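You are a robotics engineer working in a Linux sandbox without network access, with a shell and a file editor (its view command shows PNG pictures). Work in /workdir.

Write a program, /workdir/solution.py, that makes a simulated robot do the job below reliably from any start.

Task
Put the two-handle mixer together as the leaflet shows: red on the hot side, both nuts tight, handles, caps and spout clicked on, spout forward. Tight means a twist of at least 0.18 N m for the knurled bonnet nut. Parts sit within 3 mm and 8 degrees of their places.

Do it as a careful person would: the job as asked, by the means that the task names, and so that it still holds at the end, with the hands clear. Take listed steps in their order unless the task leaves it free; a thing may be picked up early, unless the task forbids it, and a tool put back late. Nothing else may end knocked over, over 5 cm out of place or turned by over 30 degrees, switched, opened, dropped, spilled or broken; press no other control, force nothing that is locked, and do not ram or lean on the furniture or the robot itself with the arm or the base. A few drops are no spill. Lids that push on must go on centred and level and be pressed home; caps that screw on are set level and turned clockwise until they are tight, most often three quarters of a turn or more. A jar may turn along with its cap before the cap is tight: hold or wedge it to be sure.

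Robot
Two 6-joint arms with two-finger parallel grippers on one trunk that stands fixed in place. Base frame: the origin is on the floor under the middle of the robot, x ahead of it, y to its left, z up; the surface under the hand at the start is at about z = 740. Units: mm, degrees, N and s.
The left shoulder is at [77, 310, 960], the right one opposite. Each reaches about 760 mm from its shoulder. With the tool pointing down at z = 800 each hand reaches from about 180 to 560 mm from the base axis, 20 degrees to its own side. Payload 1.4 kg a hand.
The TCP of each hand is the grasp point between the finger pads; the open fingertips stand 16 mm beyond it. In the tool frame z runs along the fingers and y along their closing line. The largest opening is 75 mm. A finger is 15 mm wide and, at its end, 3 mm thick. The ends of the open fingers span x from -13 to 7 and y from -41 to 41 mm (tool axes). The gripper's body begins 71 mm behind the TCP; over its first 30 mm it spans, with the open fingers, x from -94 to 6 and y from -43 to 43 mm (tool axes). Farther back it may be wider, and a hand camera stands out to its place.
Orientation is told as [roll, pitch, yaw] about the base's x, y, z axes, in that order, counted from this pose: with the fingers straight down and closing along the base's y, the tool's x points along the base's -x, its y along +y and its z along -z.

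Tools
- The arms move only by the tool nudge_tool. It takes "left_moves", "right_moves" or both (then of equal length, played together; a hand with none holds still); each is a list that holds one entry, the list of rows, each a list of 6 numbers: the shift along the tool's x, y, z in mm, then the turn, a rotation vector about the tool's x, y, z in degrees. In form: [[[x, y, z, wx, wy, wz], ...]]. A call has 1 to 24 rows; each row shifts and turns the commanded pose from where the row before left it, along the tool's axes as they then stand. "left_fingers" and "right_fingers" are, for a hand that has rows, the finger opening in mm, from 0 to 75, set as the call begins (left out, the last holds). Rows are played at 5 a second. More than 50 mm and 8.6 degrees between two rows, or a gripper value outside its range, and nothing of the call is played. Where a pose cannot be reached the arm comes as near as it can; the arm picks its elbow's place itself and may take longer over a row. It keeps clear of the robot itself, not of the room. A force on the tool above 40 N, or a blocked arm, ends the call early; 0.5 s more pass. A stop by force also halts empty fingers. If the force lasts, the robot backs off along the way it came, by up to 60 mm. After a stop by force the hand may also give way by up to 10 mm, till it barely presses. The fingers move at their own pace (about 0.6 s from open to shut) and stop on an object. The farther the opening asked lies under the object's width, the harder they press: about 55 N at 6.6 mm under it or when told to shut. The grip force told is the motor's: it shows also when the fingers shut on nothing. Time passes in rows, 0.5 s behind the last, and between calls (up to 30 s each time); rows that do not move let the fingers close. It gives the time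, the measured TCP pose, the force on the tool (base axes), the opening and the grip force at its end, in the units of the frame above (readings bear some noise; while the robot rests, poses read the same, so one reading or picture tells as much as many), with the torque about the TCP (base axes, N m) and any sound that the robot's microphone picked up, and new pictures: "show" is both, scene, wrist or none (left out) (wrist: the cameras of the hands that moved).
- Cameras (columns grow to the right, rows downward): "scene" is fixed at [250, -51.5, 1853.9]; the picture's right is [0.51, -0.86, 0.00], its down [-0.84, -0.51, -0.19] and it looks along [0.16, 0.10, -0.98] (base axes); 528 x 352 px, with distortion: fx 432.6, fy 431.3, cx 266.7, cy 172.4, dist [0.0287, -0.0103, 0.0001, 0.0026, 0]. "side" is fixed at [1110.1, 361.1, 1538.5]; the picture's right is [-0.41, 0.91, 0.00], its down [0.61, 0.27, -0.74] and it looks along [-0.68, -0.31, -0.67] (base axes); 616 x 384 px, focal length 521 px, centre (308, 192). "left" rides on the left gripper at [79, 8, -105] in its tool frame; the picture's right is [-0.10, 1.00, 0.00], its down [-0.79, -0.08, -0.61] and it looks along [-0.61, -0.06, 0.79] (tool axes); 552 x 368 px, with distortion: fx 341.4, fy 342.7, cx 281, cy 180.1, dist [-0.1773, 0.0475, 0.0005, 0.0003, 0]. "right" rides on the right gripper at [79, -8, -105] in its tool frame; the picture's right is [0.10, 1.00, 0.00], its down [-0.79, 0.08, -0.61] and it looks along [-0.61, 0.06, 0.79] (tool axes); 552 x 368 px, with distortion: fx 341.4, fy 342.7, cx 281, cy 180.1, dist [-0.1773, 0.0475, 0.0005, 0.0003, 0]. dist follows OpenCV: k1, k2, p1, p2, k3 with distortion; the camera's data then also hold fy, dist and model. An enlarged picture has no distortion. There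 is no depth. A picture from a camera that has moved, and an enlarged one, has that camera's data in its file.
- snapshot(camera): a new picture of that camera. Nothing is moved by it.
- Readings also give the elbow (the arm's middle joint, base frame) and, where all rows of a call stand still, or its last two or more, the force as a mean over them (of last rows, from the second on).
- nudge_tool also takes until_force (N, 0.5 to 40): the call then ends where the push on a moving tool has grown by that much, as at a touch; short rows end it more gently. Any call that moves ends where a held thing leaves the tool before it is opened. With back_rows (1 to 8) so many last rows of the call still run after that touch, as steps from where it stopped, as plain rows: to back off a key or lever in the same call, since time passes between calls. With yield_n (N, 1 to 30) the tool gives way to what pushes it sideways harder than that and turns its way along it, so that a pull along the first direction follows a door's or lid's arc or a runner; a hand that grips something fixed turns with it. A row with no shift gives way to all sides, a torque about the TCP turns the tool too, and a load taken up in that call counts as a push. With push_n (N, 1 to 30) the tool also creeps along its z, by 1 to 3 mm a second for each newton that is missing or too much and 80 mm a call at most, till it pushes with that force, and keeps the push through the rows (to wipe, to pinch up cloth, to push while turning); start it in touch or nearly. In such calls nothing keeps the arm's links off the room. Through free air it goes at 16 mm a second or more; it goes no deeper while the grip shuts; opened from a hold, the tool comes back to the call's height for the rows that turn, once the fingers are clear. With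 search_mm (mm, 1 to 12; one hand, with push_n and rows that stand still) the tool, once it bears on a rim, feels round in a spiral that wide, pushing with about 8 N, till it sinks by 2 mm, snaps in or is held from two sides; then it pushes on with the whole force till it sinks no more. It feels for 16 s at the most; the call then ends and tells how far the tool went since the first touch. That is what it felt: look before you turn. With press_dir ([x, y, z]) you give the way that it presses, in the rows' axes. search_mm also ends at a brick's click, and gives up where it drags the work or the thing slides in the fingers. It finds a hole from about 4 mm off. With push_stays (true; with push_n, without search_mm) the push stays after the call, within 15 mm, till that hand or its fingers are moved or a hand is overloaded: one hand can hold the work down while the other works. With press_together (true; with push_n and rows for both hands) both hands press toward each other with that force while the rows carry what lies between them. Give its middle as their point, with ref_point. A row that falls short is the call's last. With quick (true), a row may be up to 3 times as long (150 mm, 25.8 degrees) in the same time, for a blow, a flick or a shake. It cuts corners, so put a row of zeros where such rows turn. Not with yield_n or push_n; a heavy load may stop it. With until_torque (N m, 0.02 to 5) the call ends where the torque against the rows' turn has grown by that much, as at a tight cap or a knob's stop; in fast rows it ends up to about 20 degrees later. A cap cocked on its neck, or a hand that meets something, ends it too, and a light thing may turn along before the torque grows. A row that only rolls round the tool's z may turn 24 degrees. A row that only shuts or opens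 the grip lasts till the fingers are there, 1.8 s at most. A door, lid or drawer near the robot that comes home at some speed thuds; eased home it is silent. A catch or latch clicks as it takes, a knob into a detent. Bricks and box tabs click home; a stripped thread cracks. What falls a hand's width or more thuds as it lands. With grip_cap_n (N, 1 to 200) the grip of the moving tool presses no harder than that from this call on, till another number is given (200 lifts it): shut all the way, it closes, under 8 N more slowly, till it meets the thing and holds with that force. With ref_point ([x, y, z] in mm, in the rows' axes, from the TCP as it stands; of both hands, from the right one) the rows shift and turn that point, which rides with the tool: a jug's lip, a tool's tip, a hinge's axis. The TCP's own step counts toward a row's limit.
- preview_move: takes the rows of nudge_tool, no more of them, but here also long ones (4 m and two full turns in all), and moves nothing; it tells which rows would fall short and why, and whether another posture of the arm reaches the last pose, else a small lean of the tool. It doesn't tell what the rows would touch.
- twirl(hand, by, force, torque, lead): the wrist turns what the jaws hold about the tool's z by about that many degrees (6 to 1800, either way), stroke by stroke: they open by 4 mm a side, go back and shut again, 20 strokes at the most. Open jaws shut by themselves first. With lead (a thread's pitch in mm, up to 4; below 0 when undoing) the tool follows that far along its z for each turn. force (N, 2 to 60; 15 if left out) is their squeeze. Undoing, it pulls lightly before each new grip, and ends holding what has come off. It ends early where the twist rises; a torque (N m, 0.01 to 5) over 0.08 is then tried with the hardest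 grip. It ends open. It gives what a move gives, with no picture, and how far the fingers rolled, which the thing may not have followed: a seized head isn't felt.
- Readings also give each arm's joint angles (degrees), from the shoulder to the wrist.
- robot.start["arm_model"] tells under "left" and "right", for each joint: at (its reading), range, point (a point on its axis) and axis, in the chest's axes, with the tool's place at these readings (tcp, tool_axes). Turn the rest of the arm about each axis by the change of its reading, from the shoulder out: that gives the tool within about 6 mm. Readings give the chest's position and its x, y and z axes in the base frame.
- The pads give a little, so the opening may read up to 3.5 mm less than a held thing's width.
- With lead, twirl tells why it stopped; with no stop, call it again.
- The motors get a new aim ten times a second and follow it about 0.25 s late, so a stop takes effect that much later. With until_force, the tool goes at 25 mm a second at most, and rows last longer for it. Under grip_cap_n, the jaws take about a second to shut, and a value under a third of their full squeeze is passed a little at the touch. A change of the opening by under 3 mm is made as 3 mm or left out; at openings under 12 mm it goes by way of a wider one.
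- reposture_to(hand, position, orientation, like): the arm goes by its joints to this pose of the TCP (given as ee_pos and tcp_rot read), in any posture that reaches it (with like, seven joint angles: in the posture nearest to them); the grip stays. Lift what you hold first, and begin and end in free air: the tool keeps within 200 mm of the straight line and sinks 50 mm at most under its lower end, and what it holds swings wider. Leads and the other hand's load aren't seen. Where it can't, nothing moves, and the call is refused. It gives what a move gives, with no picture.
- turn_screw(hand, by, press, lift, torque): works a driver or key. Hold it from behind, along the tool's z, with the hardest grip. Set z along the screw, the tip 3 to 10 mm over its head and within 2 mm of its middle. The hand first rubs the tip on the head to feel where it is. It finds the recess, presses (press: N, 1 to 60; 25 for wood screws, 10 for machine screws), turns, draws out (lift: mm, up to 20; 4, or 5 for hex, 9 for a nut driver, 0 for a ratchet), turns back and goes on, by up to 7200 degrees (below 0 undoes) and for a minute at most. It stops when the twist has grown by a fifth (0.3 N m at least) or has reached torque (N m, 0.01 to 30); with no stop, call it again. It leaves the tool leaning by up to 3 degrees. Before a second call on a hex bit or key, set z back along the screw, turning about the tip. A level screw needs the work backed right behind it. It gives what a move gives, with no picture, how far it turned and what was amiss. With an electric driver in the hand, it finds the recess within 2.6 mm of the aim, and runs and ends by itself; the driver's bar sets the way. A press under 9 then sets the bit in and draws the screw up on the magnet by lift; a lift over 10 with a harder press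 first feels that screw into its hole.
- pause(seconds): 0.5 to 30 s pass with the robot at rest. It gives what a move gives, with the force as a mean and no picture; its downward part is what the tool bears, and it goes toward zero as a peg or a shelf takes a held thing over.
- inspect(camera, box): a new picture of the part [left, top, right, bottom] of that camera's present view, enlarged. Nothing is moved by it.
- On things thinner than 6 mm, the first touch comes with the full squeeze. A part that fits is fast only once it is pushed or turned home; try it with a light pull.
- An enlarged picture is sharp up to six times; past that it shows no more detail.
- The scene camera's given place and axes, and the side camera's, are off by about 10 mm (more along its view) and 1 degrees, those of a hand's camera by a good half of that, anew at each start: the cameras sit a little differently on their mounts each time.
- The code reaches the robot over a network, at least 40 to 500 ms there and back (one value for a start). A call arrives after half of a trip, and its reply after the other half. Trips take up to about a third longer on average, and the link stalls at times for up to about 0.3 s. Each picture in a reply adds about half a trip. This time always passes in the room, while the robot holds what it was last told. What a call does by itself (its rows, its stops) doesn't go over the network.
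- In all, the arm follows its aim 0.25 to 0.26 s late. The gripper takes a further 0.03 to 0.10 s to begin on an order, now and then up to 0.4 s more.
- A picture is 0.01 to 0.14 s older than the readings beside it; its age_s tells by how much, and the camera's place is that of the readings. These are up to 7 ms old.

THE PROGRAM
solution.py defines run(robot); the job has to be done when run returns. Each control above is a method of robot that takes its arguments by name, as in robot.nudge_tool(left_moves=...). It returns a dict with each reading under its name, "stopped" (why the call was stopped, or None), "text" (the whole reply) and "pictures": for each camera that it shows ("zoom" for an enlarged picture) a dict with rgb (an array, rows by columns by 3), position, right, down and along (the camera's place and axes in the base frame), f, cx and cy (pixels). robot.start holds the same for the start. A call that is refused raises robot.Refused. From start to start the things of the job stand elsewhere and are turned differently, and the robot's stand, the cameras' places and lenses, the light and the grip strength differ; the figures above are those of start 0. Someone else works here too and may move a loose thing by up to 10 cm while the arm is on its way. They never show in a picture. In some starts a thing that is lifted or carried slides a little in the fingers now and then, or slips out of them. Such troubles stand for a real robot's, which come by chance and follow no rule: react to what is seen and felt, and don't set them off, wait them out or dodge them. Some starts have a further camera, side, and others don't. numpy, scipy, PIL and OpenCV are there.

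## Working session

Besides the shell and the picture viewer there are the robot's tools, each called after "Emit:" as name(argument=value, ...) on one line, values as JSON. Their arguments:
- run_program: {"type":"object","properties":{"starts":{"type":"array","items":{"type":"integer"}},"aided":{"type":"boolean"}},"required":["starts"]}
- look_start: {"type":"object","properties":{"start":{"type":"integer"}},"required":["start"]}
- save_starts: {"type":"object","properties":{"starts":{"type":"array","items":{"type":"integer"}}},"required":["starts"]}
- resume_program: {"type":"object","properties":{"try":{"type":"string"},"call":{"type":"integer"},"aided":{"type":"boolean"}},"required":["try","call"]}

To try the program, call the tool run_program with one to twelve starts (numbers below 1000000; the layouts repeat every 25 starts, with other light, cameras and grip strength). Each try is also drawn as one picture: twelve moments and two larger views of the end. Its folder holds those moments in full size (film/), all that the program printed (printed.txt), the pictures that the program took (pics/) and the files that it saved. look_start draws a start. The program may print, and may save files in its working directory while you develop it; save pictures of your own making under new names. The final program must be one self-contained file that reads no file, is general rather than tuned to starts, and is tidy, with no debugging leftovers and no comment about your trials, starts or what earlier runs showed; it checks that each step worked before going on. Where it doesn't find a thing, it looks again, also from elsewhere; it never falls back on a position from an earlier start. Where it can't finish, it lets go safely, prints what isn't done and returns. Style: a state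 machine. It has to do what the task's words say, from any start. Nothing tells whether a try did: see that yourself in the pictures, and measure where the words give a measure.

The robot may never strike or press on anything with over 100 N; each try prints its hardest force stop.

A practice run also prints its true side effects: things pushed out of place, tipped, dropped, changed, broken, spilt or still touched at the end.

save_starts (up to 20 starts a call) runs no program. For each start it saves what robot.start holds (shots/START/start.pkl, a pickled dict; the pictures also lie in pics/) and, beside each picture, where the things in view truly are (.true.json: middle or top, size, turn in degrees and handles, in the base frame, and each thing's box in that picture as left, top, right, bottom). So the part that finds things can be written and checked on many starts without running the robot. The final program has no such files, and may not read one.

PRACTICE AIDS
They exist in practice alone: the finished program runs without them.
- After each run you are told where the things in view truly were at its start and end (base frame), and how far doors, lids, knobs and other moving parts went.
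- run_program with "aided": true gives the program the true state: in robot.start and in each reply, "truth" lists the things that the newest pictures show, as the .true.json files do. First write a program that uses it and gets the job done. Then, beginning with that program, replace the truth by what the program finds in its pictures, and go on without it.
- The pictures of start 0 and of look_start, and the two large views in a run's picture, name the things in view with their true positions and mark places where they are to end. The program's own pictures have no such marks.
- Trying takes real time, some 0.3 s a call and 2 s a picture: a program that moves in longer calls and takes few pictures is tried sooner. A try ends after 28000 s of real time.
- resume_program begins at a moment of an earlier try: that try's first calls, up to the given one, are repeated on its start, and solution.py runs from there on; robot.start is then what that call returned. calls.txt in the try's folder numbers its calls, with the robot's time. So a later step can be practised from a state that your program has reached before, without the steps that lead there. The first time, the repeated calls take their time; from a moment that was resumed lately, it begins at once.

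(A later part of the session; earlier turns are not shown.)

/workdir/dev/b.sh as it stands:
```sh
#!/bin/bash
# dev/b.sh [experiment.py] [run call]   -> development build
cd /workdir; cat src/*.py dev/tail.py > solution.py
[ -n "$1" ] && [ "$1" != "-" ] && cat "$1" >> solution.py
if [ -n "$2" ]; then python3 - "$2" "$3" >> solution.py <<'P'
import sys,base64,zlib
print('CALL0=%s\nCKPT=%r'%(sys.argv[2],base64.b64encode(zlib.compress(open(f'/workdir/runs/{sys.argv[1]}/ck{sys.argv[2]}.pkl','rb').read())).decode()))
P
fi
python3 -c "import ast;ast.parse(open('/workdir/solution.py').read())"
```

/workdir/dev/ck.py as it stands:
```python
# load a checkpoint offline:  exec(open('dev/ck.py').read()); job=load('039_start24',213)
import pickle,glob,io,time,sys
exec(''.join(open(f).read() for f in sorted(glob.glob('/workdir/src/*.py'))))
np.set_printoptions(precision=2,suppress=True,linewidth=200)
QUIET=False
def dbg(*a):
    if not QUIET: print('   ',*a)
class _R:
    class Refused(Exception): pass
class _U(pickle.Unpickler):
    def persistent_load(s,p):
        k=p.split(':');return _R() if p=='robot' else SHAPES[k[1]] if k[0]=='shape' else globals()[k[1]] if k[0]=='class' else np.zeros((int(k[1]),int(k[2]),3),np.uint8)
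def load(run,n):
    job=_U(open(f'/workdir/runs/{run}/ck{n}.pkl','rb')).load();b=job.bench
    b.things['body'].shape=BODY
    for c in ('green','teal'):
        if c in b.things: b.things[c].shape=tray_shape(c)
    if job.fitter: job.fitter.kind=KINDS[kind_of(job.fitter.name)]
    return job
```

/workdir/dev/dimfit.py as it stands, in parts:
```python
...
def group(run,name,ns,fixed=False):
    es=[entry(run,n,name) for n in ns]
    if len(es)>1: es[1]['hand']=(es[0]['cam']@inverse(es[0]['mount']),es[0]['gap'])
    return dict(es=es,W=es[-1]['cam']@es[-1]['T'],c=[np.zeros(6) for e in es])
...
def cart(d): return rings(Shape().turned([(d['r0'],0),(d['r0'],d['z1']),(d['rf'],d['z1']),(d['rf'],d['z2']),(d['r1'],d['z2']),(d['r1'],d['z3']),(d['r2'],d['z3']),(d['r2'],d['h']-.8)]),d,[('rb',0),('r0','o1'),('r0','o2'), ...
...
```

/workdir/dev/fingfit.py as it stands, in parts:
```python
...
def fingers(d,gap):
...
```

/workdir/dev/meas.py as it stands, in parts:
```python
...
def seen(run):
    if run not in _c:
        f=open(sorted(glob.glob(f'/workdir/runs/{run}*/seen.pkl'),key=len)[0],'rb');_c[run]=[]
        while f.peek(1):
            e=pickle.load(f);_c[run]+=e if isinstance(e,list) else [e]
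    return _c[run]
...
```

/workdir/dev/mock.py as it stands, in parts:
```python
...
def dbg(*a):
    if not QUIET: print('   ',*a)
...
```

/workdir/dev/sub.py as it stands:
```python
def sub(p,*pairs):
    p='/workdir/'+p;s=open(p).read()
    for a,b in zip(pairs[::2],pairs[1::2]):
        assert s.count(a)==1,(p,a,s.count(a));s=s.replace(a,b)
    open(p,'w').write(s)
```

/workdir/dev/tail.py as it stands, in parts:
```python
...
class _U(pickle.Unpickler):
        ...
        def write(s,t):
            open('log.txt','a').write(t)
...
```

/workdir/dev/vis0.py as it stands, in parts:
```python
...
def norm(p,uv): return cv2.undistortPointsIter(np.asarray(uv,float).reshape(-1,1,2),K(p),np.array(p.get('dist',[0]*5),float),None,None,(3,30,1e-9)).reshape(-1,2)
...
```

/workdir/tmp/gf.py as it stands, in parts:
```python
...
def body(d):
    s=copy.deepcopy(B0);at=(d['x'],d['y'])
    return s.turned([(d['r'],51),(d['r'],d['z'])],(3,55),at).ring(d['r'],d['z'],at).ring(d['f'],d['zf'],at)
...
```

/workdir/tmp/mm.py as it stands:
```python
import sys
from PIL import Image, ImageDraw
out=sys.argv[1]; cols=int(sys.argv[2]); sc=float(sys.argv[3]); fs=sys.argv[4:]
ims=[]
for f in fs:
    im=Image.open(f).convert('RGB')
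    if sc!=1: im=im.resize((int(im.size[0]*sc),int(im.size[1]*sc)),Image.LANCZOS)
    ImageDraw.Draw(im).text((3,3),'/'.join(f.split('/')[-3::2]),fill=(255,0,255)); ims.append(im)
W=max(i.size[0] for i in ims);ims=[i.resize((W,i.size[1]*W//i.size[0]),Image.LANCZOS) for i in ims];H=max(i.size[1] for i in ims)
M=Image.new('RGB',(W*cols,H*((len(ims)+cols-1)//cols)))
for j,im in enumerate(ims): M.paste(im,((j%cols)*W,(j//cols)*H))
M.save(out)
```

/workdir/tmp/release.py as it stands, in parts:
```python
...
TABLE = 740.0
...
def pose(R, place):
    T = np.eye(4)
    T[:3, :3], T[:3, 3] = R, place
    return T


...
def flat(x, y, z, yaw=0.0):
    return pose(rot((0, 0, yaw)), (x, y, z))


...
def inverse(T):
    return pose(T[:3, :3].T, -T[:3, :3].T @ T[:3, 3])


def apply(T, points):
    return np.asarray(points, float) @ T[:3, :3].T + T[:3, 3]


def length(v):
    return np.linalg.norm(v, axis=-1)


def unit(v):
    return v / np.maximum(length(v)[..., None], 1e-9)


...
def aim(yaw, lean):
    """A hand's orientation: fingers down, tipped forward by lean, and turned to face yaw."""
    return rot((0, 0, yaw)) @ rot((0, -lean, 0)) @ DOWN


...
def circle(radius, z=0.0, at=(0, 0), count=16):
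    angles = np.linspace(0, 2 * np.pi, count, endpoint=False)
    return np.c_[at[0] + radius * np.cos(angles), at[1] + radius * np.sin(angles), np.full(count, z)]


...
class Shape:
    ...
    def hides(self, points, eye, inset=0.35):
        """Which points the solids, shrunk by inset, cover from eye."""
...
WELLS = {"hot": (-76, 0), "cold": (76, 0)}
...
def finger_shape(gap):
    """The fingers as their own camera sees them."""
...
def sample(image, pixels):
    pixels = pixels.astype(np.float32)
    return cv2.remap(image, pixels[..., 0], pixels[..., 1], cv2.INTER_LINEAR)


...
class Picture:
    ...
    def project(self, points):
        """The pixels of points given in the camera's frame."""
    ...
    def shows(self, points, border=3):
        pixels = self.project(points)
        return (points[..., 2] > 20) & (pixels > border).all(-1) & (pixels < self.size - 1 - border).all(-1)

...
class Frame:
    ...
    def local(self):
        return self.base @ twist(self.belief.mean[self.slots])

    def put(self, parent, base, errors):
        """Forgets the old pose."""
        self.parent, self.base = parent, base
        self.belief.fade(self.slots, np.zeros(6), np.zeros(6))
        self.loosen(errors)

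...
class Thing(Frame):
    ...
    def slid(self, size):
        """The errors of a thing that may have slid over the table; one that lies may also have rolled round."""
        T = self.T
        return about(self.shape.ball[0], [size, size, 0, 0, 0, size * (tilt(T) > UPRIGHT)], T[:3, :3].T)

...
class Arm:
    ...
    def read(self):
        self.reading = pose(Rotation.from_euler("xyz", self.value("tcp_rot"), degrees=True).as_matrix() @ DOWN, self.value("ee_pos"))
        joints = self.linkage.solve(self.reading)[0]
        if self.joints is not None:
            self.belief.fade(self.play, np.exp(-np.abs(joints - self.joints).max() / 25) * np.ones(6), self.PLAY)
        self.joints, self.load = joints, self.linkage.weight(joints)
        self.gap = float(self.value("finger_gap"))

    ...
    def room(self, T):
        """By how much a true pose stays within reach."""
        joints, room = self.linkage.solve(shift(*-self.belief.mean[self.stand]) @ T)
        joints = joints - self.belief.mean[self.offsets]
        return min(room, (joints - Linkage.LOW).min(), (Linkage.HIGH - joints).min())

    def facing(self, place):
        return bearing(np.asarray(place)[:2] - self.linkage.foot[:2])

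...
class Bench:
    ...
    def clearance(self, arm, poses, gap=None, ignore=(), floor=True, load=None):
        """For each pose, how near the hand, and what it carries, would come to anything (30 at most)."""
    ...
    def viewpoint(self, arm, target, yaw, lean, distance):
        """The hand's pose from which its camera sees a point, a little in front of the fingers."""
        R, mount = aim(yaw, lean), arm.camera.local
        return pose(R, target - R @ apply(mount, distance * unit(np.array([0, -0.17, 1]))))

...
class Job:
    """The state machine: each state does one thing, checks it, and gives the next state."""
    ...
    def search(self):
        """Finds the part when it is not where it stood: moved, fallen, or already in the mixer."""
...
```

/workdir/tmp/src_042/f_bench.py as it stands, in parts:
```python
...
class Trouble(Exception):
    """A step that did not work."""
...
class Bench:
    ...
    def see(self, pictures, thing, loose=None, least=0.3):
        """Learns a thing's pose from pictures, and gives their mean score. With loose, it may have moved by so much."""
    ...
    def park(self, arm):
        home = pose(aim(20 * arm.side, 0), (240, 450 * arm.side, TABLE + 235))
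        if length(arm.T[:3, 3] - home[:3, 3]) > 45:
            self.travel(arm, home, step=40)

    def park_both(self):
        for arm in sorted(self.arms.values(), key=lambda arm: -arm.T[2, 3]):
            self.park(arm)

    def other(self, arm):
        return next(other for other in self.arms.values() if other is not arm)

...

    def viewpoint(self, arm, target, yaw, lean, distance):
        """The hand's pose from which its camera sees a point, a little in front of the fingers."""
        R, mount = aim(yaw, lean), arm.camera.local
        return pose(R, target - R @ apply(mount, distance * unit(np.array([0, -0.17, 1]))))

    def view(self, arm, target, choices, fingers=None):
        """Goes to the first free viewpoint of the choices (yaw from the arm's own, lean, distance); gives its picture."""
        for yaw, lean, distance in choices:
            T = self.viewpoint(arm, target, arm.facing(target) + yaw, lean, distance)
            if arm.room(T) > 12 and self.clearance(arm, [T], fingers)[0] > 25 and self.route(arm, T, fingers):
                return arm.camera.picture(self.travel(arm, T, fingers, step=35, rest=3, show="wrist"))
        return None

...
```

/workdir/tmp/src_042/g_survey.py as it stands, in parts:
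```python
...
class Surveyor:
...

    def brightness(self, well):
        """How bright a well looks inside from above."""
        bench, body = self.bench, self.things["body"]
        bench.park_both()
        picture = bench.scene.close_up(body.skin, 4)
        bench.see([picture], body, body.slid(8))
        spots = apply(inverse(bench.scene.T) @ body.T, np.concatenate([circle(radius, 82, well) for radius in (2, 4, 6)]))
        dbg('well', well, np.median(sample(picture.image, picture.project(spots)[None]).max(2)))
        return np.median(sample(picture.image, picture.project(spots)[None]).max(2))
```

```bash
cd /workdir; cat > tmp/w1.py <<'E'
exec(open('/workdir/dev/ck.py').read())
import re,os
rows=[]
for d in sorted(glob.glob('/workdir/runs/04[025]_*')):
    txt=open(d+'/log.txt').read()
    def at(pat):
        m=re.search(r"(\d+) == "+pat,txt);return int(m.group(1)) if m else 1e9
    ins={s:at(r"OFFER \['%s seat"%s) for s in WELLS};adv={s:at(r"ADVANCE \['%s seat"%s) for s in WELLS};chk={s:at(r"CHECK \['%s seat"%s) for s in WELLS};cart={s:at(r"OFFER \['%s cartridge"%s) for s in WELLS}
    f=open(d+'/seen.pkl','rb')
    while True:
        try: e=pickle.load(f)
        except Exception: break
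        if e['n']>max(cart.values()): break
        if e['name']!='body' or not e['ok']: continue
        img=cv2.imdecode(e['png'],1)
        class C: pass
        pic=Picture(dict(e['data'],rgb=img),None);T=e['T'];eye=inverse(T)[:3,3]
        for s,w in WELLS.items():
            st='empty' if e['n']<=ins[s] else 'full' if chk[s]<e['n']<=cart[s] else None
            if not st: continue
            pts=np.concatenate([circle(r,82,w) for r in (2,4,6)])
            if not pic.shows(apply(T,pts)).all(): continue
            if e['gap'] is not None:
                back=e['mount']@T
                if finger_shape(round(e['gap'],1)).hides(apply(back,pts),e['mount'][:3,3],-3).any(): continue
            v=eye-np.r_[w,86];sl=np.degrees(np.arccos(v[2]/length(v)))
            b=np.median(sample(pic.image,pic.project(apply(T,pts))[None]).max(2))
            rim=np.median(sample(pic.image,pic.project(apply(T,circle(10,86,w)))[None]).max(2))
            rows.append((d[-12:],e['n'],s,st,'scene' if e['gap'] is None else 'hand',sl,length(v),b,rim))
pickle.dump(rows,open('/workdir/tmp/wells.pkl','wb'))
for cam in ('scene','hand'):
  for lo in range(0,80,5):
    out=''
    for st in ('empty','full'):
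        b=[r[7] for r in rows if r[4]==cam and r[3]==st and lo<=r[5]<lo+5]
        out+=' %s n=%3d %s'%(st,len(b),np.percentile(b,[0,10,50,90,100]).round() if b else '')
    if 'n=  0  full n=  0' not in out: print(cam,lo,out)
E
python3 tmp/w1.py
```

```text
scene 0  empty n= 18 [ 76.  76.  84.  95. 101.] full n=  8 [3. 4. 4. 5. 5.]
scene 5  empty n=117 [44. 53. 70. 84. 92.] full n= 78 [ 1.  2.  3.  4. 36.]
scene 10  empty n=101 [37. 41. 50. 56. 63.] full n= 69 [1. 1. 2. 3. 3.]
scene 15  empty n=131 [32. 41. 56. 66. 74.] full n= 65 [1. 1. 2. 3. 4.]
scene 20  empty n= 43 [45. 47. 57. 68. 78.] full n=  8 [2. 2. 2. 3. 3.]
scene 25  empty n=  4 [50. 51. 52. 54. 55.] full n=  0 
scene 40  empty n=  2 [42. 42. 42. 43. 43.] full n=  0 
scene 45  empty n= 11 [12. 13. 14. 16. 16.] full n=  8 [4. 4. 4. 5. 5.]
scene 50  empty n=  7 [ 7.  7.  8.  9. 10.] full n=  7 [4. 4. 5. 6. 7.]
scene 55  empty n= 10 [ 8.  9. 12. 14. 15.] full n=  3 [5. 5. 5. 6. 6.]
hand 20  empty n=  7 [44. 46. 53. 60. 60.] full n=  1 [2. 2. 2. 2. 2.]
hand 25  empty n= 75 [ 34.  40.  49.  68. 115.] full n= 13 [ 1.  2.  5. 18. 53.]
hand 30  empty n=  6 [34. 36. 48. 56. 58.] full n= 40 [ 2.  2.  4. 25. 53.]
hand 35  empty n= 49 [17. 25. 38. 61. 92.] full n=  2 [22. 23. 27. 31. 33.]
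hand 40  empty n= 64 [14. 16. 25. 40. 55.] full n=  4 [ 6.  8. 14. 27. 32.]
hand 45  empty n= 50 [ 5.  9. 14. 33. 61.] full n=  0 
hand 50  empty n=178 [ 2.  4.  9. 30. 73.] full n= 58 [ 3.  4.  7. 46. 64.]
hand 55  empty n=104 [ 3.  5. 10. 20. 63.] full n= 30 [ 3.  5.  8. 41. 75.]
hand 60  empty n= 53 [ 4.  6. 14. 22. 46.] full n=103 [ 5.  6. 15. 30. 53.]
hand 65  empty n= 31 [ 11.  17.  46.  78. 120.] full n= 29 [ 7. 10. 15. 43. 78.]
hand 70  empty n= 19 [ 54.  76.  88. 116. 132.] full n=  2 [107. 108. 111. 114. 115.]
hand 75  empty n=  1 [121. 121. 121. 121. 121.] full n=  0 
```

Emit:
save_starts(starts=[200,201,202,203,204,205,206,207,208,209,210,211,212,213,214,215,216,217,218,219])

```text
shots/200: start.pkl, pics/000_scene.true.json, pics/000_right.true.json, pics/000_left.true.json, pics/000_side.true.json
shots/201: start.pkl, pics/000_scene.true.json, pics/000_right.true.json, pics/000_left.true.json, pics/000_side.true.json
shots/202: start.pkl, pics/000_scene.true.json, pics/000_right.true.json, pics/000_left.true.json, pics/000_side.true.json
shots/203: start.pkl, pics/000_scene.true.json, pics/000_right.true.json, pics/000_left.true.json, pics/000_side.true.json
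shots/204: start.pkl, pics/000_scene.true.json, pics/000_right.true.json, pics/000_left.true.json, pics/000_side.true.json
shots/205: start.pkl, pics/000_scene.true.json, pics/000_right.true.json, pics/000_left.true.json, pics/000_side.true.json
shots/206: start.pkl, pics/000_scene.true.json, pics/000_right.true.json, pics/000_left.true.json, pics/000_side.true.json
shots/207: start.pkl, pics/000_scene.true.json, pics/000_right.true.json, pics/000_left.true.json, pics/000_side.true.json
shots/208: start.pkl, pics/000_scene.true.json, pics/000_right.true.json, pics/000_left.true.json, pics/000_side.true.json
shots/209: start.pkl, pics/000_scene.true.json, pics/000_right.true.json, pics/000_left.true.json, pics/000_side.true.json
shots/210: start.pkl, pics/000_scene.true.json, pics/000_right.true.json, pics/000_left.true.json, pics/000_side.true.json
shots/211: start.pkl, pics/000_scene.true.json, pics/000_right.true.json, pics/000_left.true.json, pics/000_side.true.json
shots/212: start.pkl, pics/000_scene.true.json, pics/000_right.true.json, pics/000_left.true.json, pics/000_side.true.json
shots/213: start.pkl, pics/000_scene.true.json, pics/000_right.true.json, pics/000_left.true.json, pics/000_side.true.json
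shots/214: start.pkl, pics/000_scene.true.json, pics/000_right.true.json, pics/000_left.true.json, pics/000_side.true.json
shots/215: start.pkl, pics/000_scene.true.json, pics/000_right.true.json, pics/000_left.true.json, pics/000_side.true.json
shots/216: start.pkl, pics/000_scene.true.json, pics/000_right.true.json, pics/000_left.true.json, pics/000_side.true.json
shots/217: start.pkl, pics/000_scene.true.json, pics/000_right.true.json, pics/000_left.true.json, pics/000_side.true.json
shots/218: start.pkl, pics/000_scene.true.json, pics/000_right.true.json, pics/000_left.true.json, pics/000_side.true.json
shots/219: start.pkl, pics/000_scene.true.json, pics/000_right.true.json, pics/000_left.true.json, pics/000_side.true.json
```

Emit:
save_starts(starts=[220,221,222,223,224,225,226,227,228,229,230,231,232,233,234,235,236,237,238,239])

```text
shots/220: start.pkl, pics/000_scene.true.json, pics/000_right.true.json, pics/000_left.true.json, pics/000_side.true.json
shots/221: start.pkl, pics/000_scene.true.json, pics/000_right.true.json, pics/000_left.true.json, pics/000_side.true.json
shots/222: start.pkl, pics/000_scene.true.json, pics/000_right.true.json, pics/000_left.true.json, pics/000_side.true.json
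shots/223: start.pkl, pics/000_scene.true.json, pics/000_right.true.json, pics/000_left.true.json, pics/000_side.true.json
shots/224: start.pkl, pics/000_scene.true.json, pics/000_right.true.json, pics/000_left.true.json, pics/000_side.true.json
shots/225: start.pkl, pics/000_scene.true.json, pics/000_right.true.json, pics/000_left.true.json, pics/000_side.true.json
shots/226: start.pkl, pics/000_scene.true.json, pics/000_right.true.json, pics/000_left.true.json, pics/000_side.true.json
shots/227: start.pkl, pics/000_scene.true.json, pics/000_right.true.json, pics/000_left.true.json, pics/000_side.true.json
shots/228: start.pkl, pics/000_scene.true.json, pics/000_right.true.json, pics/000_left.true.json, pics/000_side.true.json
shots/229: start.pkl, pics/000_scene.true.json, pics/000_right.true.json, pics/000_left.true.json, pics/000_side.true.json
shots/230: start.pkl, pics/000_scene.true.json, pics/000_right.true.json, pics/000_left.true.json, pics/000_side.true.json
shots/231: start.pkl, pics/000_scene.true.json, pics/000_right.true.json, pics/000_left.true.json, pics/000_side.true.json
shots/232: start.pkl, pics/000_scene.true.json, pics/000_right.true.json, pics/000_left.true.json, pics/000_side.true.json
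shots/233: start.pkl, pics/000_scene.true.json, pics/000_right.true.json, pics/000_left.true.json, pics/000_side.true.json
shots/234: start.pkl, pics/000_scene.true.json, pics/000_right.true.json, pics/000_left.true.json, pics/000_side.true.json
shots/235: start.pkl, pics/000_scene.true.json, pics/000_right.true.json, pics/000_left.true.json, pics/000_side.true.json
shots/236: start.pkl, pics/000_scene.true.json, pics/000_right.true.json, pics/000_left.true.json, pics/000_side.true.json
shots/237: start.pkl, pics/000_scene.true.json, pics/000_right.true.json, pics/000_left.true.json, pics/000_side.true.json
shots/238: start.pkl, pics/000_scene.true.json, pics/000_right.true.json, pics/000_left.true.json, pics/000_side.true.json
shots/239: start.pkl, pics/000_scene.true.json, pics/000_right.true.json, pics/000_left.true.json, pics/000_side.true.json
```

Emit:
save_starts(starts=[240,241,242,243,244,245,246,247,248,249,250,251,252,253,254,255,256,257,258,259])

```text
shots/240: start.pkl, pics/000_scene.true.json, pics/000_right.true.json, pics/000_left.true.json, pics/000_side.true.json
shots/241: start.pkl, pics/000_scene.true.json, pics/000_right.true.json, pics/000_left.true.json, pics/000_side.true.json
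shots/242: start.pkl, pics/000_scene.true.json, pics/000_right.true.json, pics/000_left.true.json, pics/000_side.true.json
shots/243: start.pkl, pics/000_scene.true.json, pics/000_right.true.json, pics/000_left.true.json, pics/000_side.true.json
shots/244: start.pkl, pics/000_scene.true.json, pics/000_right.true.json, pics/000_left.true.json, pics/000_side.true.json
shots/245: start.pkl, pics/000_scene.true.json, pics/000_right.true.json, pics/000_left.true.json, pics/000_side.true.json
shots/246: start.pkl, pics/000_scene.true.json, pics/000_right.true.json, pics/000_left.true.json, pics/000_side.true.json
shots/247: start.pkl, pics/000_scene.true.json, pics/000_right.true.json, pics/000_left.true.json, pics/000_side.true.json
shots/248: start.pkl, pics/000_scene.true.json, pics/000_right.true.json, pics/000_left.true.json, pics/000_side.true.json
shots/249: start.pkl, pics/000_scene.true.json, pics/000_right.true.json, pics/000_left.true.json, pics/000_side.true.json
shots/250: start.pkl, pics/000_scene.true.json, pics/000_right.true.json, pics/000_left.true.json, pics/000_side.true.json
shots/251: start.pkl, pics/000_scene.true.json, pics/000_right.true.json, pics/000_left.true.json, pics/000_side.true.json
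shots/252: start.pkl, pics/000_scene.true.json, pics/000_right.true.json, pics/000_left.true.json, pics/000_side.true.json
shots/253: start.pkl, pics/000_scene.true.json, pics/000_right.true.json, pics/000_left.true.json, pics/000_side.true.json
shots/254: start.pkl, pics/000_scene.true.json, pics/000_right.true.json, pics/000_left.true.json, pics/000_side.true.json
shots/255: start.pkl, pics/000_scene.true.json, pics/000_right.true.json, pics/000_left.true.json, pics/000_side.true.json
shots/256: start.pkl, pics/000_scene.true.json, pics/000_right.true.json, pics/000_left.true.json, pics/000_side.true.json
shots/257: start.pkl, pics/000_scene.true.json, pics/000_right.true.json, pics/000_left.true.json, pics/000_side.true.json
shots/258: start.pkl, pics/000_scene.true.json, pics/000_right.true.json, pics/000_left.true.json, pics/000_side.true.json
shots/259: start.pkl, pics/000_scene.true.json, pics/000_right.true.json, pics/000_left.true.json, pics/000_side.true.json
```

Emit:
save_starts(starts=[260,261,262,263,264,265,266,267,268,269,270,271,272,273,274,275,276,277,278,279])

```text
shots/260: start.pkl, pics/000_scene.true.json, pics/000_right.true.json, pics/000_left.true.json, pics/000_side.true.json
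shots/261: start.pkl, pics/000_scene.true.json, pics/000_right.true.json, pics/000_left.true.json, pics/000_side.true.json
shots/262: start.pkl, pics/000_scene.true.json, pics/000_right.true.json, pics/000_left.true.json, pics/000_side.true.json
shots/263: start.pkl, pics/000_scene.true.json, pics/000_right.true.json, pics/000_left.true.json, pics/000_side.true.json
shots/264: start.pkl, pics/000_scene.true.json, pics/000_right.true.json, pics/000_left.true.json, pics/000_side.true.json
shots/265: start.pkl, pics/000_scene.true.json, pics/000_right.true.json, pics/000_left.true.json, pics/000_side.true.json
shots/266: start.pkl, pics/000_scene.true.json, pics/000_right.true.json, pics/000_left.true.json, pics/000_side.true.json
shots/267: start.pkl, pics/000_scene.true.json, pics/000_right.true.json, pics/000_left.true.json, pics/000_side.true.json
shots/268: start.pkl, pics/000_scene.true.json, pics/000_right.true.json, pics/000_left.true.json, pics/000_side.true.json
shots/269: start.pkl, pics/000_scene.true.json, pics/000_right.true.json, pics/000_left.true.json, pics/000_side.true.json
shots/270: start.pkl, pics/000_scene.true.json, pics/000_right.true.json, pics/000_left.true.json, pics/000_side.true.json
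shots/271: start.pkl, pics/000_scene.true.json, pics/000_right.true.json, pics/000_left.true.json, pics/000_side.true.json
shots/272: start.pkl, pics/000_scene.true.json, pics/000_right.true.json, pics/000_left.true.json, pics/000_side.true.json
shots/273: start.pkl, pics/000_scene.true.json, pics/000_right.true.json, pics/000_left.true.json, pics/000_side.true.json
shots/274: start.pkl, pics/000_scene.true.json, pics/000_right.true.json, pics/000_left.true.json, pics/000_side.true.json
shots/275: start.pkl, pics/000_scene.true.json, pics/000_right.true.json, pics/000_left.true.json, pics/000_side.true.json
shots/276: start.pkl, pics/000_scene.true.json, pics/000_right.true.json, pics/000_left.true.json, pics/000_side.true.json
shots/277: start.pkl, pics/000_scene.true.json, pics/000_right.true.json, pics/000_left.true.json, pics/000_side.true.json
shots/278: start.pkl, pics/000_scene.true.json, pics/000_right.true.json, pics/000_left.true.json, pics/000_side.true.json
shots/279: start.pkl, pics/000_scene.true.json, pics/000_right.true.json, pics/000_left.true.json, pics/000_side.true.json
```

Emit:
save_starts(starts=[280,281,282,283,284,285,286,287,288,289,290,291,292,293,294,295,296,297,298,299])

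```text
shots/280: start.pkl, pics/000_scene.true.json, pics/000_right.true.json, pics/000_left.true.json, pics/000_side.true.json
shots/281: start.pkl, pics/000_scene.true.json, pics/000_right.true.json, pics/000_left.true.json, pics/000_side.true.json
shots/282: start.pkl, pics/000_scene.true.json, pics/000_right.true.json, pics/000_left.true.json, pics/000_side.true.json
shots/283: start.pkl, pics/000_scene.true.json, pics/000_right.true.json, pics/000_left.true.json, pics/000_side.true.json
shots/284: start.pkl, pics/000_scene.true.json, pics/000_right.true.json, pics/000_left.true.json, pics/000_side.true.json
shots/285: start.pkl, pics/000_scene.true.json, pics/000_right.true.json, pics/000_left.true.json, pics/000_side.true.json
shots/286: start.pkl, pics/000_scene.true.json, pics/000_right.true.json, pics/000_left.true.json, pics/000_side.true.json
shots/287: start.pkl, pics/000_scene.true.json, pics/000_right.true.json, pics/000_left.true.json, pics/000_side.true.json
shots/288: start.pkl, pics/000_scene.true.json, pics/000_right.true.json, pics/000_left.true.json, pics/000_side.true.json
shots/289: start.pkl, pics/000_scene.true.json, pics/000_right.true.json, pics/000_left.true.json, pics/000_side.true.json
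shots/290: start.pkl, pics/000_scene.true.json, pics/000_right.true.json, pics/000_left.true.json, pics/000_side.true.json
shots/291: start.pkl, pics/000_scene.true.json, pics/000_right.true.json, pics/000_left.true.json, pics/000_side.true.json
shots/292: start.pkl, pics/000_scene.true.json, pics/000_right.true.json, pics/000_left.true.json, pics/000_side.true.json
shots/293: start.pkl, pics/000_scene.true.json, pics/000_right.true.json, pics/000_left.true.json, pics/000_side.true.json
shots/294: start.pkl, pics/000_scene.true.json, pics/000_right.true.json, pics/000_left.true.json, pics/000_side.true.json
shots/295: start.pkl, pics/000_scene.true.json, pics/000_right.true.json, pics/000_left.true.json, pics/000_side.true.json
shots/296: start.pkl, pics/000_scene.true.json, pics/000_right.true.json, pics/000_left.true.json, pics/000_side.true.json
shots/297: start.pkl, pics/000_scene.true.json, pics/000_right.true.json, pics/000_left.true.json, pics/000_side.true.json
shots/298: start.pkl, pics/000_scene.true.json, pics/000_right.true.json, pics/000_left.true.json, pics/000_side.true.json
shots/299: start.pkl, pics/000_scene.true.json, pics/000_right.true.json, pics/000_left.true.json, pics/000_side.true.json
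```

```bash
cd /workdir; cat > tmp/cams.py <<'E'
import json,glob,re,numpy as np,pickle
from PIL import Image
R=[]
for d in sorted(glob.glob('shots/[2-9]??')):
    j=json.load(open(d+'/pics/000_scene.json'));im=np.array(Image.open(d+'/pics/000_scene.png'))
    p=np.array(j['position']);v=p-[300,0,826];s=pickle.load(open(d+'/start.pkl','rb'))
    R.append((round(np.degrees(np.arccos(v[2]/np.linalg.norm(v)))),d[6:],p.round(),im.shape[:2],round(j['f']),round(im.mean()),s['chest position'],list(s['pictures'])))
R.sort(key=lambda r:-r[0])
for r in R[:14]: print(r)
print([r[0] for r in R]);print(sorted(r[5] for r in R));print(sorted(r[4] for r in R),{r[3] for r in R})
print(np.array([r[6] for r in R]).min(0),np.array([r[6] for r in R]).max(0))
E
python3 tmp/cams.py
```

```text
(59, '293', array([1070., -569., 1404.]), (352, 528), 469, 129, [0.0, 0.1, 960.0], ['scene', 'right', 'left', 'side'])
(31, '243', array([ 281., -527., 1690.]), (352, 528), 382, 132, [0.1, -0.0, 960.0], ['scene', 'right', 'left', 'side'])
(25, '227', array([ 730., -136., 1814.]), (352, 528), 392, 121, [0.2, 0.1, 960.1], ['scene', 'right', 'left', 'side'])
(24, '224', array([ 652.,  182., 1722.]), (352, 528), 437, 109, [-0.1, -0.2, 960.1], ['scene', 'right', 'left', 'side'])
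(24, '280', array([ 713.,  136., 1795.]), (352, 528), 478, 113, [0.0, -0.1, 960.0], ['scene', 'right', 'left', 'side'])
(23, '288', array([  27.,   -4., 1475.]), (352, 528), 207, 83, [0.0, -0.1, 960.0], ['scene', 'right', 'left', 'side'])
(22, '252', array([ 712.,   27., 1825.]), (352, 528), 478, 120, [-0.1, 0.0, 960.0], ['scene', 'right', 'left', 'side'])
(21, '226', array([ 697.,   62., 1858.]), (352, 528), 467, 125, [-0.1, 0.0, 960.0], ['scene', 'right', 'left', 'side'])
(20, '229', array([ 131., -439., 2127.]), (352, 528), 478, 110, [-0.1, -0.1, 960.1], ['scene', 'right', 'left', 'side'])
(20, '237', array([ 607.,  136., 1753.]), (352, 528), 454, 133, [-0.0, -0.1, 960.2], ['scene', 'right', 'left', 'side'])
(20, '244', array([ 561.,  234., 1767.]), (352, 528), 424, 122, [0.1, 0.2, 960.0], ['scene', 'right', 'left', 'side'])
(20, '268', array([ 668.,   60., 1861.]), (352, 528), 478, 124, [0.1, 0.0, 960.0], ['scene', 'right', 'left', 'side'])
(20, '279', array([ 673.,  -20., 1862.]), (352, 528), 420, 121, [-0.0, -0.1, 960.1], ['scene', 'right', 'left', 'side'])
(19, '211', array([ 658.,   34., 1864.]), (352, 528), 478, 128, [-0.0, -0.1, 960.0], ['scene', 'right', 'left', 'side'])
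[59, 31, 25, 24, 24, 23, 22, 21, 20, 20, 20, 20, 20, 19, 19, 19, 18, 18, 18, 18, 17, 17, 17, 16, 16, 16, 16, 16, 15, 15, 15, 15, 15, 15, 14, 14, 14, 14, 14, 14, 14, 14, 13, 13, 13, 12, 12, 12, 12, 12, 12, 12, 12, 11, 11, 11, 11, 11, 10, 10, 10, 9, 9, 9, 9, 9, 8, 8, 8, 8, 8, 8, 8, 7, 7, 7, 7, 7, 7, 6, 6, 6, 6, 5, 5, 5, 5, 5, 5, 5, 4, 4, 3, 3, 3, 3, 3, 2, 2, 2]
[83, 89, 95, 98, 98, 99, 99, 100, 100, 100, 100, 101, 101, 102, 102, 102, 102, 102, 103, 104, 105, 106, 107, 107, 107, 108, 109, 109, 109, 109, 110, 110, 111, 112, 112, 112, 113, 113, 113, 114, 115, 115, 115, 115, 115, 115, 115, 116, 117, 117, 117, 117, 117, 117, 117, 118, 119, 119, 120, 120, 120, 121, 121, 121, 121, 121, 122, 122, 122, 123, 123, 123, 124, 125, 125, 125, 125, 127, 128, 128, 128, 129, 129, 130, 130, 132, 132, 132, 132, 133, 134, 135, 135, 135, 136, 138, 140, 141, 144, 154]
[207, 336, 337, 351, 352, 361, 361, 363, 365, 371, 371, 375, 380, 380, 382, 382, 386, 387, 387, 389, 389, 389, 389, 390, 392, 392, 393, 393, 394, 396, 396, 396, 397, 397, 401, 402, 404, 404, 405, 406, 410, 410, 412, 412, 414, 415, 417, 420, 420, 421, 421, 424, 425, 425, 426, 430, 431, 431, 431, 432, 433, 434, 435, 435, 437, 438, 439, 440, 442, 443, 446, 446, 447, 450, 454, 454, 455, 456, 463, 467, 469, 478, 478, 478, 478, 478, 478, 478, 478, 478, 478, 478, 478, 478, 478, 478, 478, 478, 478, 478] {(352, 528)}
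[-2.000e-01 -3.000e-01  9.598e+02] [2.000e-01 2.000e-01 9.602e+02]
```

```bash
cd /workdir; python3 tmp/mm.py tmp/a.png 2 1.4 shots/293/pics/000_scene.png shots/243/pics/000_scene.png shots/288/pics/000_scene.png shots/229/pics/000_scene.png; cat shots/288/pics/000_scene.json | tr -d ' \n'
```

```text
{"position":[26.9,-3.6,1475.4],"right":[-0.0499,-0.9988,0.0],"down":[-0.8725,0.0436,-0.4867],"along":[0.4861,-0.0243,-0.8736],"f":207.2,"cx":266.7,"cy":172.4,"fy":206.6,"dist":[0.0287,-0.0103,0.0001,0.0026,0],"model":"radial","age_s":0.099}
```

View /workdir/tmp/a.png

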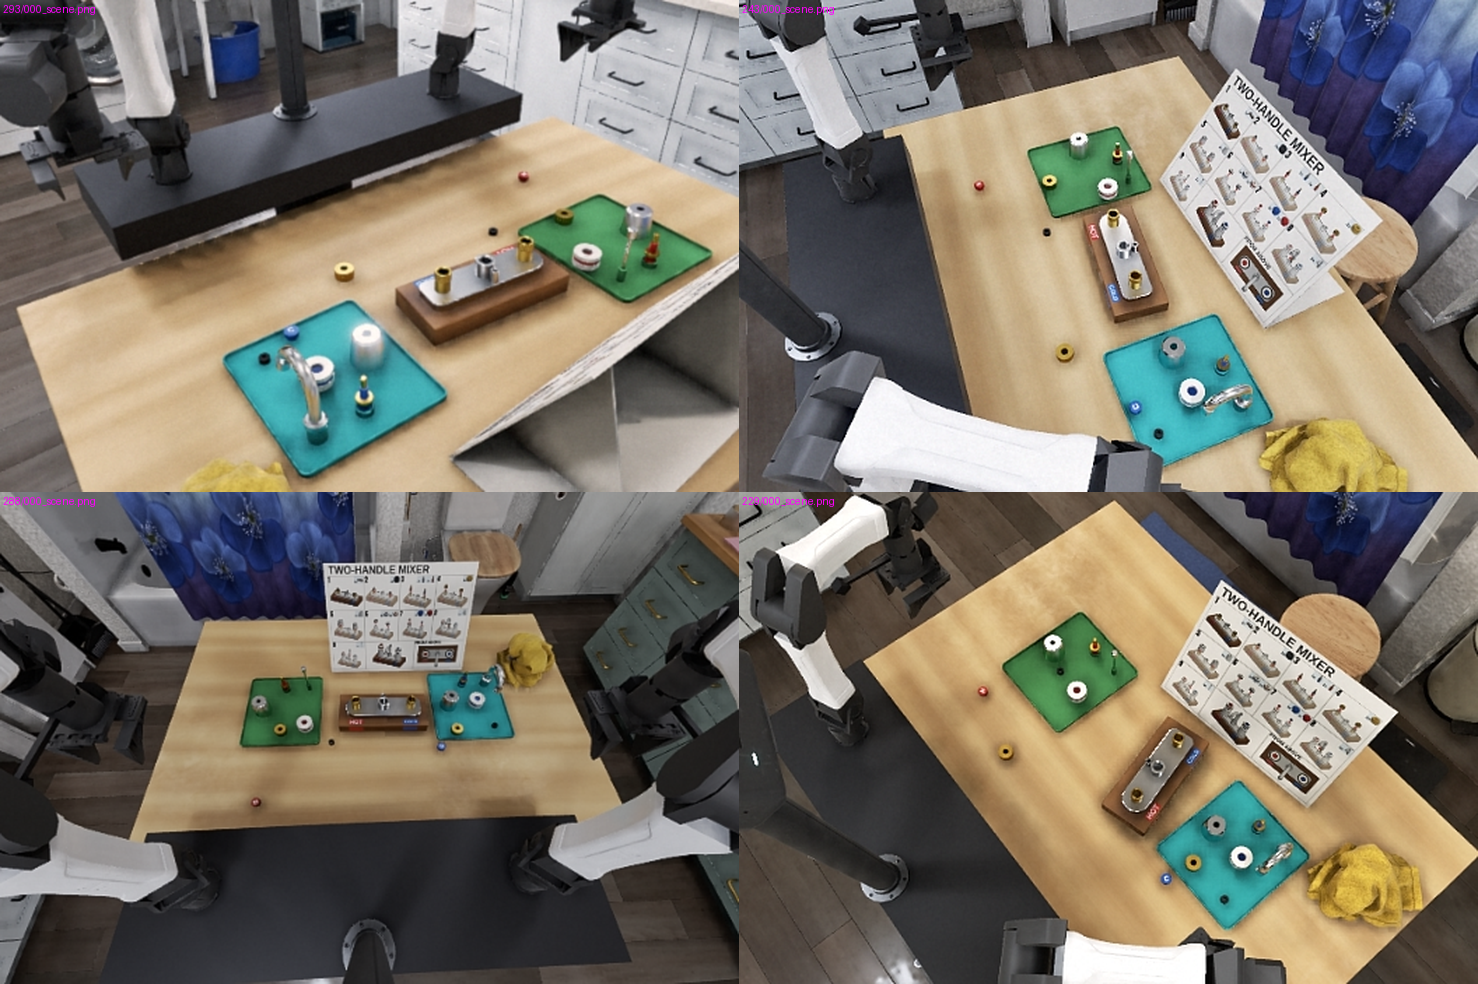

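```bash
cd /workdir; cat > tmp/w2.py <<'E'
exec(open('/workdir/dev/ck.py').read())
job=load('045_start118',186);b=job.bench;body=b.things['body']
for x,y in ((235,0),(270,-100),(300,0),(300,125),(300,-125),(360,0),(360,125),(360,-125)):
    body.put(None,flat(x,y,TABLE,-90),np.zeros(6))
    arm=b.arms['left'];mouth=apply(body.T,(-76,0,86));out=[]
    for lean in range(-30,1,5):
        ok=[]
        for d in (220,260,300):
            for yaw in (0,-30,30):
                T=b.viewpoint(arm,mouth,arm.facing(mouth)+yaw,lean,d)
                if arm.room(T)>12 and b.clearance(arm,[T],75)[0]>25: ok.append((d,yaw))
        if ok:
            T=b.viewpoint(arm,mouth,arm.facing(mouth)+ok[0][1],lean,ok[0][0]);eye=apply(T,arm.camera.local[:3,3])
            out.append((lean,round(np.degrees(np.arccos(unit(eye-mouth)[2]))),ok))
    print(x,y,out[:2])
E
python3 tmp/w2.py; python3 - <<'E'
import pickle
for r in pickle.load(open('/workdir/tmp/wells.pkl','rb')):
    if r[4]=='hand' and r[3]=='full' and r[5]<35 and r[7]>12: print(r)
E
```

```text
235 0 [(-10, 19, [(220, 0), (220, -30), (220, 30)]), (-5, 24, [(220, 0), (220, -30), (220, 30), (260, 0), (260, -30), (260, 30)])]
270 -100 [(0, 29, [(220, 0), (220, -30), (220, 30), (260, 30)])]
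300 0 [(-5, 24, [(220, 0), (220, -30), (220, 30)]), (0, 29, [(220, 0), (220, -30), (220, 30), (260, 0), (260, -30), (260, 30)])]
300 125 [(-15, 14, [(220, -30)]), (-10, 19, [(220, 0), (220, -30), (220, 30)])]
300 -125 []
360 0 [(0, 29, [(220, 0), (220, -30), (220, 30), (260, 0), (260, -30), (260, 30)])]
360 125 [(-10, 19, [(220, -30), (220, 30)]), (-5, 24, [(220, 0), (220, -30), (220, 30)])]
360 -125 []
('/040_start36', 168, 'hot', 'full', 'hand', np.float64(30.538953579620827), np.float64(179.9733789469651), np.float32(22.278526), np.float32(178.2803))
('/040_start39', 335, 'cold', 'full', 'hand', np.float64(32.02884166813963), np.float64(188.30321144624986), np.float32(39.818333), np.float32(111.074486))
('/040_start40', 166, 'hot', 'full', 'hand', np.float64(31.965534257505865), np.float64(187.2177266964188), np.float32(15.341721), np.float32(193.61853))
('/040_start44', 203, 'hot', 'full', 'hand', np.float64(31.692062867851888), np.float64(195.05932525010815), np.float32(53.286705), np.float32(233.44612))
('/042_start31', 319, 'hot', 'full', 'hand', np.float64(30.34188168980912), np.float64(175.99021339300526), np.float32(22.486967), np.float32(176.02422))
('/042_start33', 179, 'hot', 'full', 'hand', np.float64(30.109461279144362), np.float64(185.03114779046496), np.float32(25.174877), np.float32(200.57959))
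('/042_start35', 205, 'hot', 'full', 'hand', np.float64(31.9665504189209), np.float64(190.33986690646944), np.float32(20.731495), np.float32(181.68477))
('/042_start64', 271, 'hot', 'full', 'hand', np.float64(31.24224586199449), np.float64(178.97562759746262), np.float32(23.964088), np.float32(183.23383))
('/042_start65', 163, 'hot', 'full', 'hand', np.float64(31.7688071764907), np.float64(189.12730556358989), np.float32(25.27767), np.float32(197.02464))
('/042_start69', 213, 'hot', 'full', 'hand', np.float64(31.577981663909934), np.float64(182.79835742162157), np.float32(21.407665), np.float32(183.7223))
('/042_start73', 187, 'hot', 'full', 'hand', np.float64(31.437277618684256), np.float64(184.47404730425458), np.float32(38.374245), np.float32(219.8544))
('045_start104', 207, 'hot', 'full', 'hand', np.float64(31.697599235817016), np.float64(177.8334761685209), np.float32(20.21377), np.float32(205.97302))
('045_start109', 233, 'hot', 'full', 'hand', np.float64(30.684394284444245), np.float64(177.83336898944611), np.float32(16.820164), np.float32(196.50354))
('045_start117', 198, 'hot', 'full', 'hand', np.float64(29.194559010617667), np.float64(193.59204354982637), np.float32(52.783722), np.float32(222.94849))
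('045_start118', 221, 'hot', 'full', 'hand', np.float64(31.172472416636058), np.float64(182.39521279372153), np.float32(12.0135), np.float32(173.30334))
('045_start120', 252, 'hot', 'full', 'hand', np.float64(29.6340095674411), np.float64(182.07787279979075), np.float32(20.615614), np.float32(224.34302))
```

```bash
cd /workdir; python3 - <<'E'
exec(open('dev/sub.py').read())
sub('src/f_bench.py',
'''    def viewpoint(self, arm, target, yaw, lean, distance):
        """The hand's pose from which its camera sees a point, a little in front of the fingers."""
        R, mount = aim(yaw, lean), arm.camera.local
        return pose(R, target - R @ apply(mount, distance * unit(np.array([0, -0.17, 1]))))
''','''    def viewpoint(self, arm, target, yaw, lean, distance, upward=0.17):
        """The hand's pose from which its camera sees a point clear of the fingers, so far up from the picture's middle."""
        R, mount = aim(yaw, lean), arm.camera.local
        return pose(R, target - R @ apply(mount, distance * unit(np.array([0, -upward, 1]))))
''',
'''        """Goes to the first free viewpoint of the choices (yaw from the arm's own, lean, distance); gives its picture."""
        for yaw, lean, distance in choices:
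            T = self.viewpoint(arm, target, arm.facing(target) + yaw, lean, distance)
''','''        """Goes to the first free viewpoint of the choices, whose yaws count from the arm's own; gives its picture."""
        for yaw, *others in choices:
            T = self.viewpoint(arm, target, arm.facing(target) + yaw, *others)
''')
s=open('src/g_survey.py').read()
i=s.index('    def brightness(self, well):')
s=s[:i]+'''    def brightness(self, well):
        """How bright a well looks inside to a hand's camera that is nearly straight above it."""
        bench, body = self.bench, self.things["body"]
        mouth, inside = apply(body.T, (*well, 86)), np.concatenate([circle(radius, 82, well) for radius in (2, 4, 6)])
        views = [(yaw, lean, distance, 0.42) for lean in range(-5, 16, 5) for distance in (220, 190) for yaw in (0, -30, 30)]
        for arm in sorted(bench.arms.values(), key=lambda arm: -arm.side * mouth[1]):
            bench.park(bench.other(arm))
            picture = bench.view(arm, mouth, views, 75)
            if picture and bench.see([picture], body, body.slid(8)):
                spots = apply(inverse(arm.camera.T) @ body.T, inside)
                dbg('well', well, 'slant', np.degrees(np.arccos(unit(arm.camera.T[:3, 3] - mouth)[2])).round(), picture.project(spots).mean(0).round(), np.median(sample(picture.image, picture.project(spots)[None]).max(2)))
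                bench.park(arm)
                if picture.shows(spots).all():
                    return np.median(sample(picture.image, picture.project(spots)[None]).max(2))
        raise Trouble("a well is not to be seen")
'''
open('src/g_survey.py','w').write(s)
E
sed -i 's/for lean in range(-30,1,5)/for lean in range(-5,16,5)/; s/for d in (220,260,300)/for d in (220,190)/; s/,lean,d)/,lean,d,0.42)/; s/,lean,ok\[0\]\[0\])/,lean,ok[0][0],0.42)/; s/out\[:2\]/out[:1]/' tmp/w2.py; python3 tmp/w2.py; grep -n "brightness" tmp/m2.py dev/mock.py; cat > dev/x22.py <<'E'

# stop after the seats
_adv=Job.advance
def advance(s):
    r=_adv(s)
    if 'seat' in s.todo[0]: return r
    s.bench.park_both();return None
Job.advance=advance
E
```

```text
235 0 [(-5, 10, [(220, 0), (220, -30), (220, 30), (190, 0), (190, -30), (190, 30)])]
270 -100 [(0, 15, [(190, -30)])]
300 0 [(-5, 10, [(190, 0), (190, -30), (190, 30)])]
300 125 [(-5, 10, [(220, 0), (220, -30), (220, 30), (190, 0), (190, -30), (190, 30)])]
300 -125 [(5, 20, [(190, -30)])]
360 0 [(0, 15, [(190, -30), (190, 30)])]
360 125 [(-5, 10, [(190, 0), (190, -30), (190, 30)])]
360 -125 [(10, 25, [(190, 0), (190, -30)])]
tmp/m2.py:13:Surveyor.brightness=lambda s,w:100 if not job.fitter or not job.fitter.arm else 5
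```

```bash
cd /workdir; dev/b.sh -
```

```text
(no output)
```

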